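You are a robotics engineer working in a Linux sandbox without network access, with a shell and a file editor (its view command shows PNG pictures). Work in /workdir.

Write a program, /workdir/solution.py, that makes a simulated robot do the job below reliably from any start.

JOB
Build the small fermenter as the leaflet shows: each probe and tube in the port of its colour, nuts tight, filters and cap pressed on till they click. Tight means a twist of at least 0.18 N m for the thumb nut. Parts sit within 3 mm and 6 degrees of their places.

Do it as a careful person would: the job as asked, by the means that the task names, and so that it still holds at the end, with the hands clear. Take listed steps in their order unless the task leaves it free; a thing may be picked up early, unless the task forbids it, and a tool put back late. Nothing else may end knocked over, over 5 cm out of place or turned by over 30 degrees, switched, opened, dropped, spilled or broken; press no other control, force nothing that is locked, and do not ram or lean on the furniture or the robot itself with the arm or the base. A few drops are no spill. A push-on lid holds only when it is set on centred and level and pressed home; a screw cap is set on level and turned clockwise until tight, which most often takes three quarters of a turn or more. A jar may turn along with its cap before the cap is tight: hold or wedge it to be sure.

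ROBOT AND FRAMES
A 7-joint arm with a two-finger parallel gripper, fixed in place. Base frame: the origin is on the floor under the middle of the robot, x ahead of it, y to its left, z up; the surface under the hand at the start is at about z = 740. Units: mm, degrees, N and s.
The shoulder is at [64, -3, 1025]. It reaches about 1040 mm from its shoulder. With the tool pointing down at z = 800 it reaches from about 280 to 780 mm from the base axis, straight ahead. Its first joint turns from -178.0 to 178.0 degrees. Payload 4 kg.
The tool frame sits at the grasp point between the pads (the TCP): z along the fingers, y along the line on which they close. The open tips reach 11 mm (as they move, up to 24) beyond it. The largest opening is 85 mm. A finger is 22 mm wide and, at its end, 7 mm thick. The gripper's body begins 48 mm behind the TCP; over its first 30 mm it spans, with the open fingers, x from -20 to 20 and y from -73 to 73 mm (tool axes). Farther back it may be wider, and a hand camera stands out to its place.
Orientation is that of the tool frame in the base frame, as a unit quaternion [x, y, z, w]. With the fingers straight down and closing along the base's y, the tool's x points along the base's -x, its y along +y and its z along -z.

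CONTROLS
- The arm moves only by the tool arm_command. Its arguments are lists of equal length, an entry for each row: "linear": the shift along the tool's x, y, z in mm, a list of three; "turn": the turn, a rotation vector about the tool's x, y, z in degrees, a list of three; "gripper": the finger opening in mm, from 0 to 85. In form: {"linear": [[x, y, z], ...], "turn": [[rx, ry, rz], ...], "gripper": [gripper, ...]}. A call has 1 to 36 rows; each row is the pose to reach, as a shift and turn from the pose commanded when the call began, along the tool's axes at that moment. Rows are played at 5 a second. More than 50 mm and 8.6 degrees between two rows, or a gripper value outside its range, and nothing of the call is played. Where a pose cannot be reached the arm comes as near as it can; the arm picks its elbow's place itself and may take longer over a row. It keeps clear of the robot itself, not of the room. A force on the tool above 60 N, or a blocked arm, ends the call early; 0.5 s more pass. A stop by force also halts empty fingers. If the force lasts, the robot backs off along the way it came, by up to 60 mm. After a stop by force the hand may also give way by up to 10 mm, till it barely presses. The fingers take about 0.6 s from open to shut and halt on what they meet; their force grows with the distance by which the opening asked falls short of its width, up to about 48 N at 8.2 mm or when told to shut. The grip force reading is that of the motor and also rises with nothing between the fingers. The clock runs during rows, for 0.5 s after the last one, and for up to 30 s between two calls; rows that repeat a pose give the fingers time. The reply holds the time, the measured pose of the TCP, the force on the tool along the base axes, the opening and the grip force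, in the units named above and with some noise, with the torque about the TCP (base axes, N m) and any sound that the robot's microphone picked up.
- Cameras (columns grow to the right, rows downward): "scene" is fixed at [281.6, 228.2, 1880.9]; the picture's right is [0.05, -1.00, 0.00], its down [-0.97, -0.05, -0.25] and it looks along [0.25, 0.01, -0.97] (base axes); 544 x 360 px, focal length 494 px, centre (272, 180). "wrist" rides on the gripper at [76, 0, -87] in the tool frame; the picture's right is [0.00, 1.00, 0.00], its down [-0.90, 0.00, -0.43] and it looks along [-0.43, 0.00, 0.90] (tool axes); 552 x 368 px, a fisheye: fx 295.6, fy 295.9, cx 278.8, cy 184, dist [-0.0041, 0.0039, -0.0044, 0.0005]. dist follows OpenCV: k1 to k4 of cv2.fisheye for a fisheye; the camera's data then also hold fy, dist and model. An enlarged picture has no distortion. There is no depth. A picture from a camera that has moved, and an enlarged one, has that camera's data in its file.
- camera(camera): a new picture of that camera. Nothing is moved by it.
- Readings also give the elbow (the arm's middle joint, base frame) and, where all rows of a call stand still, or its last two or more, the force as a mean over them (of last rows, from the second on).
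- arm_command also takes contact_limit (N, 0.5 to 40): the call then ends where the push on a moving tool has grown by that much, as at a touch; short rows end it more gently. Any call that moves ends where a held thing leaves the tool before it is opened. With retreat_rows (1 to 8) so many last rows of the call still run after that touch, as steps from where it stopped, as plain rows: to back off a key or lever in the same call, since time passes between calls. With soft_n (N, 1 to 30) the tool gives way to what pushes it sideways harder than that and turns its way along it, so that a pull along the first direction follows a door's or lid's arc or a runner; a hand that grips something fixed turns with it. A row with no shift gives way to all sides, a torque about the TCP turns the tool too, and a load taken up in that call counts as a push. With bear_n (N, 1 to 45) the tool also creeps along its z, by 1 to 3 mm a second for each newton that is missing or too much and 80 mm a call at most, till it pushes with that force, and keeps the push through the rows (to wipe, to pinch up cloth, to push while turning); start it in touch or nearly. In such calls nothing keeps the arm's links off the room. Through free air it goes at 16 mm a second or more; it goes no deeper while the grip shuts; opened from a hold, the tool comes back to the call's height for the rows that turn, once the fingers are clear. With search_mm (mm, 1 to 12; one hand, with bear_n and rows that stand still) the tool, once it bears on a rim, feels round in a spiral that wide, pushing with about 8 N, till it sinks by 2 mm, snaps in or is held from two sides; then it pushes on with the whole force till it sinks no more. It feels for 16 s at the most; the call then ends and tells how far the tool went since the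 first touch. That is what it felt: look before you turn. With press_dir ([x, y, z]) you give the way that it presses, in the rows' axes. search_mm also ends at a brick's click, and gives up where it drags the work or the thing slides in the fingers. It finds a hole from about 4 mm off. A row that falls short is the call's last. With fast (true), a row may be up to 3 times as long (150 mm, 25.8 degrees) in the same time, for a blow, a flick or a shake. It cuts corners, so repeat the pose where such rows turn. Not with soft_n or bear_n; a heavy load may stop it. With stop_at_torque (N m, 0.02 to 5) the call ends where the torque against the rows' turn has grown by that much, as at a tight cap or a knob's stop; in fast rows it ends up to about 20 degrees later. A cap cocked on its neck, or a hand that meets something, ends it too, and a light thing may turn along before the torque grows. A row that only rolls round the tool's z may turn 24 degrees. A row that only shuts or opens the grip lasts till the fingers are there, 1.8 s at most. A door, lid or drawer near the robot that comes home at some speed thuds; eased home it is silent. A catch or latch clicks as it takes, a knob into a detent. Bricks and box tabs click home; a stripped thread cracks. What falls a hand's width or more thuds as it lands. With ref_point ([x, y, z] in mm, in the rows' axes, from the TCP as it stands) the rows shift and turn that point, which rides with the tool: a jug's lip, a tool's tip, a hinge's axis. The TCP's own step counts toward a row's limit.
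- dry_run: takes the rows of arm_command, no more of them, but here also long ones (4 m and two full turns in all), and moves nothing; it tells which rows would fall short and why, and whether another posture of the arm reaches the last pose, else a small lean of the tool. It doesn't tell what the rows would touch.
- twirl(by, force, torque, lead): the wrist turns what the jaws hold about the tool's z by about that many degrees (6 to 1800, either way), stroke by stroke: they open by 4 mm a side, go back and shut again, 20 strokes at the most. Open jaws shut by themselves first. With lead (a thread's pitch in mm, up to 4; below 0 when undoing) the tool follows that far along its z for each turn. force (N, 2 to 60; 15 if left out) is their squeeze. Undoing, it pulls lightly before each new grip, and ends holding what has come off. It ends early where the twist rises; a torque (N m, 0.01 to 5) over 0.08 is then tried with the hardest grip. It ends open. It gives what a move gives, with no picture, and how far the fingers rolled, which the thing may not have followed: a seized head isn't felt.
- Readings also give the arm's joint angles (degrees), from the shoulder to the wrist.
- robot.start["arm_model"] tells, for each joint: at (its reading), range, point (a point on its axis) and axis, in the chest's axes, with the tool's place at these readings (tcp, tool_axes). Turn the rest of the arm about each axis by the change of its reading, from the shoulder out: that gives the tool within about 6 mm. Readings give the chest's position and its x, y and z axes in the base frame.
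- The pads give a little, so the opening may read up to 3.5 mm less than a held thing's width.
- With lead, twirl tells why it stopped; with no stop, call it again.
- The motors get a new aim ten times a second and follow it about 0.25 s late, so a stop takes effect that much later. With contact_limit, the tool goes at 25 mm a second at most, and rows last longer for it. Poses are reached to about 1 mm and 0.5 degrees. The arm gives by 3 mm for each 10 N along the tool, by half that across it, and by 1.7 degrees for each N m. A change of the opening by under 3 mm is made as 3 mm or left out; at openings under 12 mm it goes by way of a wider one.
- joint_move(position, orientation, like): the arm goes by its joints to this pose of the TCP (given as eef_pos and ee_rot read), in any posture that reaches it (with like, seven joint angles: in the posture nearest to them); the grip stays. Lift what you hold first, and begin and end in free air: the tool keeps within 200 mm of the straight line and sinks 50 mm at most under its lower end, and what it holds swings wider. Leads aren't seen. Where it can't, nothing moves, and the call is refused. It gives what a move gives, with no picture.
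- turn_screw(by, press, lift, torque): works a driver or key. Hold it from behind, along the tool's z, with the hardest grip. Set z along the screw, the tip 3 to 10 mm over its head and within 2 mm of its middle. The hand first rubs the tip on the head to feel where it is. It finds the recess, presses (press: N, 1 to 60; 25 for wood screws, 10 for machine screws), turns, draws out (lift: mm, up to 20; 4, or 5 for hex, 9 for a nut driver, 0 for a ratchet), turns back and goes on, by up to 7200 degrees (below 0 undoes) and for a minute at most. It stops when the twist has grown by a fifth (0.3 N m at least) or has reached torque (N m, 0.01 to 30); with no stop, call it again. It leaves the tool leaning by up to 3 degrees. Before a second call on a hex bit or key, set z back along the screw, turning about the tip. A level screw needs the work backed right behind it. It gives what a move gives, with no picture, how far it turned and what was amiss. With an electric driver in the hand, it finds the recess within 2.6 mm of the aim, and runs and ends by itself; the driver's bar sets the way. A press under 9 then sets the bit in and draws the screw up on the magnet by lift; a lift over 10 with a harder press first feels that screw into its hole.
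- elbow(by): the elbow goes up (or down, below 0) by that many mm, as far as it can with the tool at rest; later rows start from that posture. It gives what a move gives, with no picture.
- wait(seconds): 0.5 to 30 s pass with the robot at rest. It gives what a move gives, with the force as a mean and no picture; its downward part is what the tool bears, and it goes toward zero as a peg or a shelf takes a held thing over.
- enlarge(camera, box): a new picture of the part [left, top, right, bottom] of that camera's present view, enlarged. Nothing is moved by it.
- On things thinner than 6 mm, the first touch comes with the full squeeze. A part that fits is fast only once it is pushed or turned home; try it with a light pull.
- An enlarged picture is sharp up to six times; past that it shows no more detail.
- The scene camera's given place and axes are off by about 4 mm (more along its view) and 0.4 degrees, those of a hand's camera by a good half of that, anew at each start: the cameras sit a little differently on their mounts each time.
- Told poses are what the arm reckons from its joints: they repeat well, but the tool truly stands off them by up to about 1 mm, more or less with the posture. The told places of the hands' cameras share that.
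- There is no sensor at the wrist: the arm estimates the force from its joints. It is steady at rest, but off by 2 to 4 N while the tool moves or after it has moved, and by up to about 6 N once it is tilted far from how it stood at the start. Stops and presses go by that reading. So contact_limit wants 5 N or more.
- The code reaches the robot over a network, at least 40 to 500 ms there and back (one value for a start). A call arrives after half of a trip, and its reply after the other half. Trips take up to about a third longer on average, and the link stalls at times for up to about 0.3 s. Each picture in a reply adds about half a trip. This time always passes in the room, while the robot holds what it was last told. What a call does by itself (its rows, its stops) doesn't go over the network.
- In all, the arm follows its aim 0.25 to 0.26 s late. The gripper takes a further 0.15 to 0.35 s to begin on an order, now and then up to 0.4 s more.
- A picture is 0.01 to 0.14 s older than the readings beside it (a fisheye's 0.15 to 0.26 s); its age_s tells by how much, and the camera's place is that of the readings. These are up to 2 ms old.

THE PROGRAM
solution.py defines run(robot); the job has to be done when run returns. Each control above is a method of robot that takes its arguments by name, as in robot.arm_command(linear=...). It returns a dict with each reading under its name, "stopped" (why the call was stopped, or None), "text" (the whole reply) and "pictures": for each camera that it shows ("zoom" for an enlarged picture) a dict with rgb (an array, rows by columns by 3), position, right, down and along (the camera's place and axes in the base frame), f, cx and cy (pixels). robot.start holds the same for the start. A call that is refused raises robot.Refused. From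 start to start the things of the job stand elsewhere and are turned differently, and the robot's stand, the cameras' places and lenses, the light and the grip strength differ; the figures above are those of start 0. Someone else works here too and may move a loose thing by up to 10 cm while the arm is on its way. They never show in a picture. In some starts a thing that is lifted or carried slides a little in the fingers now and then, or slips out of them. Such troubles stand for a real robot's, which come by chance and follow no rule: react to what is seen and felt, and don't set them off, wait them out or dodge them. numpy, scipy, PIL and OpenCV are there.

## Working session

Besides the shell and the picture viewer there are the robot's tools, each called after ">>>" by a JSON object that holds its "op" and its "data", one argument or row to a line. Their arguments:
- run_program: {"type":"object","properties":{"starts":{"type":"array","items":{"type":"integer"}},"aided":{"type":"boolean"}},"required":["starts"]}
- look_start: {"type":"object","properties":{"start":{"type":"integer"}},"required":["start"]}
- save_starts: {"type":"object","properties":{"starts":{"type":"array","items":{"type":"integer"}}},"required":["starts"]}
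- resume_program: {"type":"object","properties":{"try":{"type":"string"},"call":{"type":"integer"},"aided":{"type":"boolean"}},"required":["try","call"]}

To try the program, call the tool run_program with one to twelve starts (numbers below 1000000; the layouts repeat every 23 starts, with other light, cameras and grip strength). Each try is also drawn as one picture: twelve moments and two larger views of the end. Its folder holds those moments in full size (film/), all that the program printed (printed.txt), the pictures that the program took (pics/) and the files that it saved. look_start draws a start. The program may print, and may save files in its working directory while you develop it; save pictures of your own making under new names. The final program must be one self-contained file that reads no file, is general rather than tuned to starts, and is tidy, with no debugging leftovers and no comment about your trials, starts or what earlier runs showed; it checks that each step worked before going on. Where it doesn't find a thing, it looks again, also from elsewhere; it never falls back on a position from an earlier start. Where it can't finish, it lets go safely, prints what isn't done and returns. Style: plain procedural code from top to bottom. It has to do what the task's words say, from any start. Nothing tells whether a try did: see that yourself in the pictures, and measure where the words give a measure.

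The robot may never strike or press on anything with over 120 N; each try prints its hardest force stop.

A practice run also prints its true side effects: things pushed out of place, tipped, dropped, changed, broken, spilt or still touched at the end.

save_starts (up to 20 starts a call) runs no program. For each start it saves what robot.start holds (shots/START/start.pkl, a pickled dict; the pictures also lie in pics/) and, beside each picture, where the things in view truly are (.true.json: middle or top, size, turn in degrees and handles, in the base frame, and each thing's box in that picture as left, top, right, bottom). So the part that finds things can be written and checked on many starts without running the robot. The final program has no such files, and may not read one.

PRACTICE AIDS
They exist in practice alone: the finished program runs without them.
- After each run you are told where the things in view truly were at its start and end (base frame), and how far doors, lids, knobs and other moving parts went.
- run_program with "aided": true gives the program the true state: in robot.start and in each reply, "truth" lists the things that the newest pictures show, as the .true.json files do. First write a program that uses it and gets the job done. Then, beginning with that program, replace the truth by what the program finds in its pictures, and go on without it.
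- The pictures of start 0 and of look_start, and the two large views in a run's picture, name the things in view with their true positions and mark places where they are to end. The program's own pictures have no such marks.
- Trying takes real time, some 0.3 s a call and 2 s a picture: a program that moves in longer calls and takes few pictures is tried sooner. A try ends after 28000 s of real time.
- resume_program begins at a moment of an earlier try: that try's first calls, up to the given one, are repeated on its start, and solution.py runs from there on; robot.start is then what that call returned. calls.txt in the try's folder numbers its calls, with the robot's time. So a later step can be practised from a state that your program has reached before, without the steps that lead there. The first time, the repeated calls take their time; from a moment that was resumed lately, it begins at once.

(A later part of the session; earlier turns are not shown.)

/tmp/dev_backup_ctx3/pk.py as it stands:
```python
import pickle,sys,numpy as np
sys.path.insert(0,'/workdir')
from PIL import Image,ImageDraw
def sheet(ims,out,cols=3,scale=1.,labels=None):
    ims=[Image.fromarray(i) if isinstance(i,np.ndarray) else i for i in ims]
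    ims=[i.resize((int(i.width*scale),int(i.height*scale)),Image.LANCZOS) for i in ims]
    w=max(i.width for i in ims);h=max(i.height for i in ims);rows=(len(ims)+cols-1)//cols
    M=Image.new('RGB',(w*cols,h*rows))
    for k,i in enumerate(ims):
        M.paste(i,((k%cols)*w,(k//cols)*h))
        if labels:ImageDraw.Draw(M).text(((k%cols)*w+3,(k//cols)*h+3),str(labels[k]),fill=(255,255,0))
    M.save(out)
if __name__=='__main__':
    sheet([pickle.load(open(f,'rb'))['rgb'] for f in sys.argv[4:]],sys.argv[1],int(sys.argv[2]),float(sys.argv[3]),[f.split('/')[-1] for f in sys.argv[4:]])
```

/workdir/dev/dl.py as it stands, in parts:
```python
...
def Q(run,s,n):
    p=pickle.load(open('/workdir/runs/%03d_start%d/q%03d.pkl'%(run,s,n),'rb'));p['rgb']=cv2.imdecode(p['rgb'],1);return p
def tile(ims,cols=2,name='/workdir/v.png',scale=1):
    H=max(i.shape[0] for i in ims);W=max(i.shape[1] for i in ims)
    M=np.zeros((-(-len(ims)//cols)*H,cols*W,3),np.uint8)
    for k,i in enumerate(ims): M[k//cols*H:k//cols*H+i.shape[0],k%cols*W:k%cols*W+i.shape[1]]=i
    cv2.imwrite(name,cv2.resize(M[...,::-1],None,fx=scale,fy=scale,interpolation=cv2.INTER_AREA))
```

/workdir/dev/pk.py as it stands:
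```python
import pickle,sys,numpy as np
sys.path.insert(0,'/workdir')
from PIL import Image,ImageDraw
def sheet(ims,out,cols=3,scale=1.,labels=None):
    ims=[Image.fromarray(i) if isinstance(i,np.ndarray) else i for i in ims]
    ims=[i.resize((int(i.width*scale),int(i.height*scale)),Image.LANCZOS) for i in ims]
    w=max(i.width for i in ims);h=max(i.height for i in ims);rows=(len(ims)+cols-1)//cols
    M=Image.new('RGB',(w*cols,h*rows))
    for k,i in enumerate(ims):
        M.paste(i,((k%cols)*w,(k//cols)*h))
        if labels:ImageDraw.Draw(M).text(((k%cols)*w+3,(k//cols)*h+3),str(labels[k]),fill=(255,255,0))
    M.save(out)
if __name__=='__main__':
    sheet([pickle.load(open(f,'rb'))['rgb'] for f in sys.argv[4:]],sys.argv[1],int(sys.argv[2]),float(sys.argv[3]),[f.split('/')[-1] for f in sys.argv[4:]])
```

```bash
cd /workdir; cat dev/build.py dev/hooks.py dev/xa.py dev/ed.py sm.py lg.sh
```

```text
"""build.py [exp.py] [checkpoint.pkl] : dev build.  build.py final : clean build"""
import sys,glob,pickle,base64,zlib
src=''.join(open(f).read() for f in sorted(glob.glob('/workdir/dev/p[0-9]_*.py')))
a=sys.argv[1:]
if a!=['final']:
    ck=[x for x in a if x.endswith('.pkl')];ex=[x for x in a if x.endswith('.py')]
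    n=pickle.load(open(ck[0],'rb'))[0] if ck else 0
    n+=sum(int(x) for x in a if x.lstrip('-').isdigit())
    src+='\nCALL0=%d\nVERBOSE=%d\nRESUME=%r\n'%(n,'v' in a,base64.b64encode(zlib.compress(open(ck[0],'rb').read())).decode() if ck else None)
    src+=open('/workdir/dev/hooks.py').read()+''.join(open(x).read() for x in ex)
    if ck: print("resume at call",n)
open('/workdir/solution.py','w').write(src.rstrip('\n')+'\n')
compile(src,'solution.py','exec')
# ================= dev hooks =================
import pickle,time,base64,zlib
np.set_printoptions(legacy='1.25',suppress=True,linewidth=200,precision=2)
DEV=dict(calls=CALL0,n=0,log=open('log.txt','w'))
def log(*a):
    print('[%d t%.0f w%.0f]'%(DEV['calls'],STATE['reading']['clock'] if 'reading' in STATE else 0,time.time()%10000),*a,file=DEV['log'],flush=True)
def tilt(F): return np.degrees(F[:2,2])
class Spy:
    def __init__(s,r): s._r=r;s.Refused=r.Refused;s.start=r.start
    def __getattr__(s,name):
        f=getattr(s._r,name)
        def g(**k):
            DEV['calls']+=1
            try: r=f(**k)
            except s._r.Refused as e:
                DEV['calls']-=1;log('REFUSED',name,str(e)[:300]);raise
            ex={a:b for a,b in k.items() if a not in('linear','turn','gripper','position','orientation','like','box','camera')}
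            txt=[l for l in r['text'].split('\n') if l and l.split(':')[0] not in('clock','eef_pos','ee_rot','force','moment','opening','grip_force','joint angles','elbow','chest position','chest axes','mean force') and not l.startswith('joints allow')]
            if r.get('truth'): DEV['truth']=r['truth']
            if name!='enlarge' and (ex and 'stop_at_torque' not in ex or r['stopped'] and 'stop_at_torque' not in ex or r.get('heard') or np.linalg.norm(r['force'])>15 or VERBOSE):
                log('   ',name,ex,'pos',np.array(r['eef_pos']),'F',r['force'],'M',r.get('moment'),'op',r['opening'],' | '.join(txt)[:400])
            return r
        return g
_fit=fit
def fit(pic,model,foot,frame,*a,**k):
    f,F,s=_fit(pic,model,foot,frame,*a,**k)
    DEV['n']+=1;n=DEV['calls']
    im=pic['rgb'].copy()
    for u in project(pic,model(f,F)[:,:3])-.5:
        if abs(u).max()<5000:cv2.circle(im,(int(u[0]*8),int(u[1]*8)),5,(255,0,255),-1,cv2.LINE_AA,3)
    cv2.imwrite('f%03d_%03d.jpg'%(n,DEV['n']),im[...,::-1],[1,92])
    log('  fit f%03d_%03d'%(n,DEV['n']),f,'d',f-foot,'tilt',tilt(F),'yaw %.1f s %.2f'%(bearing(F[:,0]),s))
    return f,F,s
_enl=enlarged
def enlarged(box):
    p=_enl(box)
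    q=dict(p,rgb=cv2.imencode('.jpg',p['rgb'],[1,97])[1],tcp=STATE['position'],F=STATE['frame'],things=STATE['things'],white=STATE.get('white'),corr=STATE['correction'],truth=DEV.get('truth'))
    pickle.dump(q,open('q%03d.pkl'%DEV['calls'],'wb'));return p
def checkpoint(name):
    pickle.dump((DEV['calls'],{k:v for k,v in STATE.items() if k not in('robot','reading')},{k:(v if k!='rgb' else v*0) for k,v in STATE['robot'].start['pictures']['wrist'].items()}),open('ck_%s.pkl'%name.replace(' ','_'),'wb'));log('== checkpoint',name)
def restore(robot):
    _,st,lens=pickle.loads(zlib.decompress(base64.b64decode(RESUME)))
    STATE.update(st);STATE['robot']=robot;STATE.setdefault('heard','');STATE.setdefault('park',(np.array([400.0, 170.0, 1180.0]), hand_frame(0, 26)));note(robot.start)
    robot.start=dict(robot.start,pictures={'wrist':lens})
def traced(name,show=lambda r:r):
    f=globals()[name]
    def g(*a,**k):
        t=time.time();r=f(*a,**k);log(name,*[x['kind'] if isinstance(x,dict) and 'kind' in x else x for x in a if isinstance(x,str) or isinstance(x,dict) and 'kind' in x],'->',show(r),'%.1fs'%(time.time()-t));return r
    globals()[name]=g
traced('plan_grip',lambda r:r and {k:(round(float(v),1) if k!='offset' else v) for k,v in r.items()})
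traced('resight');traced('confirm');traced('insert');traced('in_place');traced('plan_strokes');traced('helpful_turn');traced('put_aside');traced('find_assembly')
traced('take');traced('turn_nut',lambda r:round(r));traced('seek')
traced('calibrate',lambda r:(r,STATE['correction']))
traced('check_load',lambda r:(r,STATE['held']['grip'][0],Rotation.from_matrix(STATE['held']['grip'][1]).apply([0,0,1])*57.3))
traced('survey',lambda r:[(t['kind'],t['foot'][:2].round()) for t in STATE['things']])

_install,_begin,_run=install,begin,run
def install(step):
    i=STEPS.index(step)
    if i<STATE.get('done',0): return
    log('==== step',i,step[0]);_install(step);STATE['done']=i+1;checkpoint('%02d'%i)
    if STOP==i: raise RuntimeError('dev stop')
def begin(robot):
    if RESUME: restore(robot)
    else: _begin(robot);checkpoint('begun')
STOP=None
def run(robot):
    try: _run(Spy(robot))
    except BaseException:
        import traceback;log(traceback.format_exc());raise
    log('END')

def xsearch(step,plan,aside,n=12.0,w=4.0):
    thing=STATE['held'];mouth=step[4]
    pose=lambda h:carrying_pose(seat_of(step)+aside+h*UP,plan['give'],plan['lean'])
    move(*pose(mouth+HOVER),step=8.0,rest=1);check_load()
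    move(*pose(mouth+5),step=8.0,rest=1)
    feel(*pose(-1.2),limit=9.0,step=3.0);follow_hand()
    log('X lean',plan['lean'],'aside',aside,'after feel',thing['foot']-seat_of(step))
    t=STATE['reading']['clock']
    r=move(rest=3,bear_n=n,search_mm=w,press_dir=(-STATE['aim_frame'][2]).tolist());follow_hand()
    log('X after search',thing['foot']-seat_of(step),'aim-pos',STATE['aim']-STATE['position'],'t %.1f'%(r['clock']-t),'stopped',r['stopped'])
    p=STATE['position'].copy()
    move(STATE['aim']+30*UP,step=4.0,rest=2)
    log('X lifted 30',STATE['position']-p,'aim-pos',STATE['aim']-STATE['position'])
    STATE['aim'],STATE['aim_frame']=STATE['position'].copy(),STATE['frame'].copy()

def run(robot):
    robot=Spy(robot)
    try:
        begin(robot)
        rng=np.random.default_rng(int(robot.start['pictures']['wrist']['rgb'].sum())%10000)
        global LEANS
        keep=LEANS
        for step,leans in ((STEPS[6],keep),(STEPS[7],(25,30,35))):
            try:
                LEANS=leans
                plan=fetch(step);LEANS=keep
                travel(*carrying_pose(seat_of(step)+(step[4]+HOVER)*UP,plan['give'],plan['lean']))
                check_load();resight(snap_assembly())
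                for r in (1.3,2.2,3.5): xsearch(step,plan,polar(r,rng.uniform(0,360)))
                set_down(*STATE['held']['home'])
            except (LookupError,RuntimeError) as e:
                log('X trouble',e);LEANS=keep
                if STATE['held']: lose_load()
        kinds=['motor','white filter','blue filter','cap','sleeve','nut','impeller','shaft','condenser',rng.choice(['purple probe','yellow probe','red probe']),rng.choice(['harvest tube','sparger'])]
        for kind in kinds:
            try:
                thing=things(kind)[0]
                near,far,right,left=STATE['mat']
                place=free_place(dict(foot=np.array([rng.uniform(near,far),rng.uniform(right,left),TABLE])))
                plan=plan_grip(thing,place+100*UP,HOVER)
                if not plan or not take(thing,plan): log('X not taken',kind);continue
                travel(*carrying_pose(place+rng.uniform(150,260)*UP+polar(25,200),plan['give']+rng.uniform(-20,20),plan['lean']+rng.uniform(0,12)))
                follow_hand();STATE['held']=None;thing.update(where='lost')
                STATE['opening']=85.0
                move(STATE['aim']+polar(90,20),step=12.0)
                pic=look_from_above(place,350,175)
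                tr=[t for t in DEV['truth']];log('X dropped',kind,place,'call',DEV['calls'],[(t['name'],t['centre'],t.get('yaw'),t.get('tilt')) for t in tr if span(t['centre'],place)<130])
                c=[t for t in tr if span(t['centre'],place)<130 and not any(span(t['centre'],o['foot'])<6 for o in things()) and not any(span(t['centre'],f)<6 for f in STATE['fixtures'])]
                for t in c[:1]:
                    c=np.array(t['centre'],float)
                    snap(c,max(radius_of(kind),.5*height_of(kind))+20)
                    look_from_above(c,190,max(radius_of(kind),.5*height_of(kind))+20,rng.uniform(-40,40));log('X close',kind,DEV['calls'])
                    STATE['fixtures'].append((c[0],c[1],0,max(radius_of(kind),.5*height_of(kind)),TABLE+2*radius_of(kind)))
            except (LookupError,RuntimeError) as e:
                log('X trouble',e)
                if STATE['held']: lose_load()
        survey()
    except BaseException:
        import traceback;log(traceback.format_exc());raise
def sub(f,a,b):
    f='/workdir/dev/'+f;s=open(f).read();assert s.count(a)==1,(f,a,s.count(a));open(f,'w').write(s.replace(a,b))
def between(f,a,b,new):
    f='/workdir/dev/'+f;s=open(f).read();i=s.index(a);j=s.index(b,i) if b else len(s);open(f,'w').write(s[:i]+new+s[j:])
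"""sm.py run : one-line summary per start"""
import re,sys,glob
for d in sorted(glob.glob('/workdir/runs/%03d_*'%int(sys.argv[1])),key=lambda d:int(d.split('start')[1])):
    out=[];strokes=0
    for l in open(d+'/log.txt'):
        m=re.search(r'==== step (\d+) (.*)',l)
        if m: out.append('|%s@%s'%(m.group(2)[:3],l[1:].split()[0]))
        if re.search(r"limit': (9|14)",l): out.append('s' if 'stopped' in l else 'i')
        for k,t in (('-> False','F'),('] seek','seek'),('] survey','survey'),('put_aside','aside'),('find_assembly','FA'),('left the tool','SLIP'),('thud','THUD'),('crack','CRACK'),('Traceback','CRASH'),('plan_grip','P'),('] EVENT','E')):
            if k in l:
                if t=='P':
                    m=re.search(r"'cost': ([\d.]+)",l)
                    if m and float(m.group(1))>12: out.append('c%.0f'%float(m.group(1)))
                elif t=='E': out.append('<'+l.split('EVENT ')[1].strip()+'>')
                else: out.append(t if t!='F' else l.split('] ')[1].split()[0]+'!')
        if 'check_load -> (False' in l: out.append('load!')
        m=re.search(r'F \[[^]]* ([\d.]+)\].*heard: snap',l)
        if m: out.append('*%.0f'%float(m.group(1)))
    s=' '.join(out);s=re.sub(r'\|\w+@\d+ i (?=\|)','.',s+' ')
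    print(d.split('start')[1],s)
#!/bin/bash
# lg.sh run start from to [fit]
f=$(ls -d runs/$(printf %03d $1)_start$2)/log.txt
awk -v a=$3 -v b=$4 '{n=substr($1,2)+0; if($1 !~ /^\[/ || (n>=a && n<=b)) print}' $f | { [ -n "$5" ] && cat || grep -v "  fit "; } | sed -E 's/ w[0-9]+\]/]/; s/the force on the tool changed by as much as was asked.*/force/; s/the torque grew by the amount asked.*/torque/; s/arm_command //; s/ [0-9.]+s$//; s/  +/ /g; s/contact_limit/cl/; s/stop_at_torque/tq/' | cut -c1-200
```

```bash
cd /workdir; cat dev/dl.py dev/a8.py; grep -h "search_mm" runs/027_start*/log.txt | sed -E 's/.*op [0-9.]+ //' | sed -E 's/[-0-9.]+/N/g' | sort | uniq -c; grep -h "confirm .* -> False" runs/024_*/log.txt runs/026_*/log.txt | head; grep -h "in_place .* -> False" runs/024_*/log.txt runs/026_*/log.txt | head -20
```

```text
import pickle,glob,sys,time
sys.path.insert(0,'/workdir/dev')
from pk import sheet
for f in sorted(glob.glob('/workdir/dev/p[0-9]_*.py')): exec(compile(open(f).read(),f,'exec'))
np.set_printoptions(legacy='1.25',suppress=True,linewidth=200,precision=2)
STARTS=[0,1,2,3,4,5,6,7,11,13,16,19]
def load(n):
    mat,pics,truths,sp=pickle.load(open('/workdir/data/s%d.pkl'%n,'rb'))
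    T={}
    for p in pics: p.update(opening=85,held=None)
    for t in truths:
        for x in (t['things'] if isinstance(t,dict) else t or []): T[(x['name'],tuple(x['centre']))]=x
    return mat,pics,list(T.values())
def draw(pic,edges,up=2,im=None,col=(255,0,255)):
    im=cv2.resize(pic['rgb'],None,fx=up,fy=up,interpolation=cv2.INTER_CUBIC) if im is None else im
    for u in project(pic,edges[:,:3])*up-.5:
        if abs(u).max()<5000:cv2.circle(im,(int(u[0]*8),int(u[1]*8)),6,col,-1,cv2.LINE_AA,3)
    return im
STATE['camera_place']=np.array([75.65,0,-87.87]);STATE['camera_axes']=np.array([[0,1,0],[-.9028,0,-.4302],[-.4302,0,.9028]]).T
def q(run,n):
    p=pickle.load(open(glob.glob('/workdir/runs/%03d_*/q%03d.pkl'%(run,n))[0],'rb'));p['rgb']=cv2.imdecode(p['rgb'],1);return p
def use(p):
    STATE.update(things=p['things'],white=p['white'],position=p['tcp'],frame=p['F'],correction=p['corr'])
def Q(run,s,n):
    p=pickle.load(open('/workdir/runs/%03d_start%d/q%03d.pkl'%(run,s,n),'rb'));p['rgb']=cv2.imdecode(p['rgb'],1);return p
def tile(ims,cols=2,name='/workdir/v.png',scale=1):
    H=max(i.shape[0] for i in ims);W=max(i.shape[1] for i in ims)
    M=np.zeros((-(-len(ims)//cols)*H,cols*W,3),np.uint8)
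    for k,i in enumerate(ims): M[k//cols*H:k//cols*H+i.shape[0],k%cols*W:k%cols*W+i.shape[1]]=i
    cv2.imwrite(name,cv2.resize(M[...,::-1],None,fx=scale,fy=scale,interpolation=cv2.INTER_AREA))
exec(open('/workdir/dev/dl.py').read())
D=pickle.load(open('data/drops.pkl','rb'))
kinds=sys.argv[1].split(',')
ims=[]
for s,kind,n,c,pl,t in sorted(D,key=lambda d:d[1]):
    if kind not in FALLEN or kinds!=['all'] and kind not in kinds or s in(1,): continue
    if t and span(t['centre'],pl)>160: continue
    p=Q(27,s,n);use(p);STATE['fixtures']=[];STATE['mat']=pickle.load(open('runs/027_start%d/ck_begun.pkl'%s,'rb'))[1]['mat']
    th=dict(kind=kind);H=height_of(kind)/2
    t0=time.time();g=toppled_guesses(p,th,pl,170,1.6);sc,f,F=g[0]
    m=f+F[:,2]*H
    other=[x for x in g if span(x[1]+x[2][:,2]*H,m)>25]
    z=Q(27,s,n+1) if c and t and span(m,t['centre'])<15 else p
    g2=toppled_guesses(z,th,m,12,max(0.35,H/70));R=[]
    for tilt in FALLEN[kind][0]:
        for x in [x for x in g2 if abs(x[2][2,2]-np.cos(np.radians(tilt)))<.01][:3]:
            R.append((*fit(z,lambda f,r:outline(SHAPES[kind],f,r[:,2],z['position']),x[1],x[2],SLIDING_AND_TURNING,[5,5,5],0),x[0],tilt))
    R.sort(key=lambda r:-r[2]);f,F,s2,l2,tilt=R[0];m=f+F[:,2]*H
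    alt=[r for r in R if r[1][:,2]@F[:,2]<.9]
    u=fit(z,lambda f,r:outline(SHAPES[kind],f,UP,z['position']),np.r_[m[:2],TABLE],LEVEL,SLIDING,[5,5],14)
    print(s,n,kind,'%.2f next %.2f'%(sc,other[0][0] if other else 0),'Z' if z is not p else 'w','tilt %d s %.2f l %.2f alt %.2f | up %.2f col %.2f'%(tilt,s2,l2,alt[0][2] if alt else 0,u[2],colour_share(z,kind,u[0],LEVEL)),t and (round(span(m,t['centre']),1),t['tilt']),'%.1fs'%(time.time()-t0))
    im=draw(p,outline(SHAPES[kind],f,F[:,2],p['position'])[::2],3);u=(project(p,m)*3).astype(int);R=int(3*pixels_per_mm(p,m)*(height_of(kind)*.5+14))
    im=cv2.copyMakeBorder(im,R,R,R,R,0)[u[1]:u[1]+2*R,u[0]:u[0]+2*R]
    if im.size and not(t and t['tilt']==0):
        im=cv2.resize(im,(170,170),interpolation=cv2.INTER_AREA);cv2.putText(im,'%d %d %d'%(s,n,tilt),(3,14),0,.45,(255,255,0));ims.append(im)
tile(ims,8)
      1 out of reach, approached as far as the arm can: row N (row N: joint N at its end (N is at the shoulder); short by N mm and N degrees) | the tool went since the first touch: [N, N, N] | stopped in row N: it sank and bears again, or is held from two sides; the commanded pose is now the measured one
      7 the tool went since the first touch: [N, N, N]
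     29 the tool went since the first touch: [N, N, N] | stopped in row N: it sank and bears again, or is held from two sides; the commanded pose is now the measured one
      2 the tool went since the first touch: [N, N, N] | stops so far: N | stopped in row N: it sank and bears again, or is held from two sides; the commanded pose is now the measured one
[188 t362 w5808] confirm gasket -> False 25.7s
[174 t339 w5785] in_place gasket -> False 0.1s
[180 t346 w5792] in_place gasket -> False 0.1s
[184 t352 w5799] in_place gasket -> False 0.1s
[188 t362 w5808] in_place gasket -> False 0.1s
[574 t1240 w7190] in_place yellow probe -> False 0.2s
[189 t345 w5767] in_place gasket -> False 0.1s
[563 t1276 w7306] in_place yellow probe -> False 0.1s
```

```bash
cd /workdir; grep -h -o "stopped[^|]*" runs/02[467]_*/log.txt | sed -E 's/[-0-9.]+/N/g' | cut -c1-260 | sort | uniq -c | sort -rn | head -20; df -h . | tail -1; du -sh runs
```

```text
    248 stopped in row N: the force on the tool changed by as much as was asked; the commanded pose now lies on the row's line, as far along as the tool got
    114 stopped in row N: the torque grew by the amount asked; the commanded pose is now the measured one
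     32 stopped stopped in row N: it sank and bears again, or is held from two sides; the commanded pose is now the measured one
     32 stopped in row N: it sank and bears again, or is held from two sides; the commanded pose is now the measured one
     19 stopped in row N: the force on the tool passed its limit at N N (the readings are from after the stop); the commanded pose is now the measured one
      7 stopped in row N: the held thing left the tool; the commanded pose is now the measured one
      7 stopped None
      5 stopped: the held thing left the tool; the commanded pose is now the measured one
      4 stopped in row N: the arm was blocked; the commanded pose is now the measured one
      1 stopped: the arm was blocked; the commanded pose is now the measured one
/dev/vda        252G  4.2G   78G   6% /
2.6G	runs
```

```bash
cd /workdir; grep -l "confirm gasket -> False" runs/024_*/log.txt runs/026_*/log.txt; grep -l "in_place gasket -> False" runs/024_*/log.txt runs/026_*/log.txt;  f=$(grep -l "confirm gasket -> False" runs/024_*/log.txt runs/026_*/log.txt); awk '{n=substr($1,2)+0; if(n>=166&&n<=190)print}' $f | cut -c1-170; grep -h "the tool went" runs/027_start*/log.txt | grep -v "stopped in" | head -3 | cut -c1-250; grep -h -A2 "the tool went" runs/027_start*/log.txt | grep -A2 "stopped None" | cut -c1-200 | head -20
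```

```text
runs/026_start12/log.txt
runs/026_start12/log.txt
runs/026_start3/log.txt
[167 t332 w5773]   fit f167_067 [599.77 104.44 898.08] d [-0.65 -1.19 -0.05] tilt [ 0.15 -0.12] yaw 89.8 s 0.79
[167 t332 w5773]   fit f167_068 [599.7  104.52 897.68] d [-0.07  0.08 -0.4 ] tilt [ 0.03 -0.57] yaw 89.8 s 0.79
[167 t332 w5773] check_load -> (True, array([ -0.74, -58.3 ,  23.25]), array([  0.39,   0.08, -57.3 ])) 1.8s
[168 t332 w5774]   fit f168_069 [599.7  105.83 740.  ] d [-0.08  0.22  0.  ] tilt [0. 0.] yaw -179.6 s 0.52
[168 t332 w5774] resight -> True 0.1s
[170 t334 w5780]     arm_command {'contact_limit': 9.0} pos [600.7  47.3 874.1] F [1.5, -1.4, 0.7] M [0.27, 0.12, 0.17] op 15.9 
[170 t336 w5780] insert -> True 17.2s
[173 t339 w5784]   fit f173_070 [599.52 105.62 740.  ] d [-0.17 -0.21  0.  ] tilt [0. 0.] yaw -179.2 s 0.50
[173 t339 w5784] resight -> True 0.1s
[174 t339 w5785]   fit f174_071 [600.71 107.25 845.  ] d [1.19 1.63 0.  ] tilt [0. 0.] yaw 90.3 s 0.63
[174 t339 w5785] in_place gasket -> False 0.1s
[179 t346 w5790]   fit f179_072 [600.22 105.71 740.  ] d [0.7  0.09 0.  ] tilt [0. 0.] yaw -179.6 s 0.46
[179 t346 w5790] resight -> True 0.1s
[180 t346 w5792]   fit f180_073 [602.75 105.66 845.  ] d [ 2.53 -0.05  0.  ] tilt [0. 0.] yaw 89.9 s 0.68
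[180 t346 w5792] in_place gasket -> False 0.1s
[183 t352 w5797]   fit f183_074 [600.1  105.82 740.  ] d [-0.13  0.11  0.  ] tilt [0. 0.] yaw -179.6 s 0.49
[183 t352 w5797] resight -> True 0.1s
[184 t352 w5799]   fit f184_075 [602.34 105.81 845.  ] d [ 2.25 -0.01  0.  ] tilt [0. 0.] yaw 89.8 s 0.67
[184 t352 w5799] in_place gasket -> False 0.1s
[187 t362 w5807]   fit f187_076 [600.12 105.71 740.  ] d [ 0.03 -0.1   0.  ] tilt [0. 0.] yaw -179.6 s 0.46
[187 t362 w5807] resight -> True 0.1s
[188 t362 w5808]   fit f188_077 [602.49 105.48 845.  ] d [ 2.37 -0.24  0.  ] tilt [0. 0.] yaw 89.9 s 0.66
[188 t362 w5808] in_place gasket -> False 0.1s
[188 t362 w5808] confirm gasket -> False 25.7s
[188 t362 w5808] == checkpoint 04
[188 t362 w5808] ==== step 5 plate
[188 t362 w5808] plan_grip blue filter -> {'cost': 0.0, 'lean': 0.0, 'offset': (0, 0), 'take': 30.0, 'give': 40.0, 'fall': 0.0} 0.2s
[188 t362 w5809] plan_grip cap -> {'cost': 0.9, 'lean': -8.0, 'offset': (0, 0), 'take': 30.0, 'give': 40.0, 'fall': 0.0} 0.8s
[188 t362 w5809] plan_grip nut -> {'cost': 0.0, 'lean': 0.0, 'offset': (0, 0), 'take': 40.0, 'give': 40.0, 'fall': 0.0} 0.2s
[188 t362 w5810] plan_grip nut -> {'cost': 0.0, 'lean': 0.0, 'offset': (0, 0), 'take': 30.0, 'give': 40.0, 'fall': 0.0} 0.2s
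[188 t362 w5811] plan_grip plate -> {'cost': 1.4, 'lean': 6.0, 'offset': (0, 0), 'take': 375.7, 'give': 130.0, 'fall': 0.0} 1.0s
[89 t195 w9163]     arm_command {'bear_n': 12.0, 'search_mm': 4.0, 'press_dir': [0.12454228168022341, -0.0033217467901936887, 0.9922087411790652]} pos [732.7  42.  894.9] F [-3.0, -1.2, 8.8] M [-0.19, 0.25, -0.05] op 25.3 the tool went since the firs
[78 t158 w9133]     arm_command {'bear_n': 12.0, 'search_mm': 4.0, 'press_dir': [-0.010115660690879855, 0.004945240252984257, 0.999936606994477]} pos [606.1 158.4 893. ] F [-2.9, -3.0, 8.5] M [0.11, -0.35, -0.06] op 25.2 the tool went since the first
[119 t267 w9235]     arm_command {'bear_n': 12.0, 'search_mm': 4.0, 'press_dir': [-0.41670188802332414, 0.002329195217640927, 0.9090402143840697]} pos [713.6 238.6 815.8] F [0.9, 0.6, -1.0] M [0.09, 0.0, 0.0] op 25.7 the tool went since the first tou
[89 t212 w9163] X after search [ 0.61 -3.34 -1.46] aim-pos [-1.61  3.75  0.27] t 17.3 stopped None
[90 t215 w9165] X lifted 30 [ 0.4  2.7 22.5] aim-pos [-2.01  1.05  7.77]
--
--
[78 t176 w9133] X after search [-4.71 -2.31 -1.79] aim-pos [3.62 2.01 0.59] t 17.3 stopped None
[79 t176 w9137]     arm_command {} pos [604.8 161.7 907.7] F [1.0, 1.8, -19.1] M [-0.24, -0.33, -0.16] op 25.7 
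--
--
[119 t281 w9235] X after search [  0.07   0.01 -81.43] aim-pos [0. 0. 0.] t 13.9 stopped None
[120 t283 w9237] X lifted 30 [ 0.2  0.4 29.8] aim-pos [-0.2 -0.4  0.2]
--
--
[125 t303 w9256] X after search [ -1.55  -1.39 -81.33] aim-pos [0. 0. 0.] t 11.1 stopped None
[126 t306 w9259] X lifted 30 [-0.2 -0.5 29.9] aim-pos [0.2 0.5 0.1]
--
--
[131 t326 w9279] X after search [  1.04  -1.35 -81.49] aim-pos [0. 0. 0.] t 11.9 stopped None
[132 t328 w9281] X lifted 30 [-0.1  0.  30.3] aim-pos [ 0.1  0.  -0.3]
--
--
```

```bash
cd /workdir; cat > dev/b1.py <<'E'
exec(open('/workdir/dev/dl.py').read())
ims=[cv2.imread('runs/026_start12/%s.jpg'%n)[...,::-1] for n in('f179_072','f180_073')]
tile(ims,2,scale=1.3)
for n in (168,174,180,188,260):
    try:p=Q(26,12,n)
    except Exception: continue
    print(n,[(t['name'],t['centre'],t.get('tilt')) for t in p['truth'] if 'gasket' in t['name'] or 'vessel' in t['name'] or 'ring' in t['name']])
E
python dev/b1.py; ls runs/026_start12 | grep -v -E '^(f|q|ck)[0-9_]'
```

```text
168 [('fermenter vessel', [600.0, 105.0, 808.0], 0), ('gasket ring', [600.0, 104.0, 900.0], 0)]
174 [('fermenter vessel', [600.0, 105.0, 808.0], 0), ('gasket ring', [601.0, 105.0, 850.0], 2)]
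180 [('fermenter vessel', [600.0, 105.0, 808.0], 0), ('gasket ring', [601.0, 105.0, 850.0], 2)]
188 [('fermenter vessel', [600.0, 105.0, 808.0], 0), ('gasket ring', [601.0, 105.0, 850.0], 2)]
calls.txt
film
film.png
log.txt
pics
printed.txt
solution.py
```

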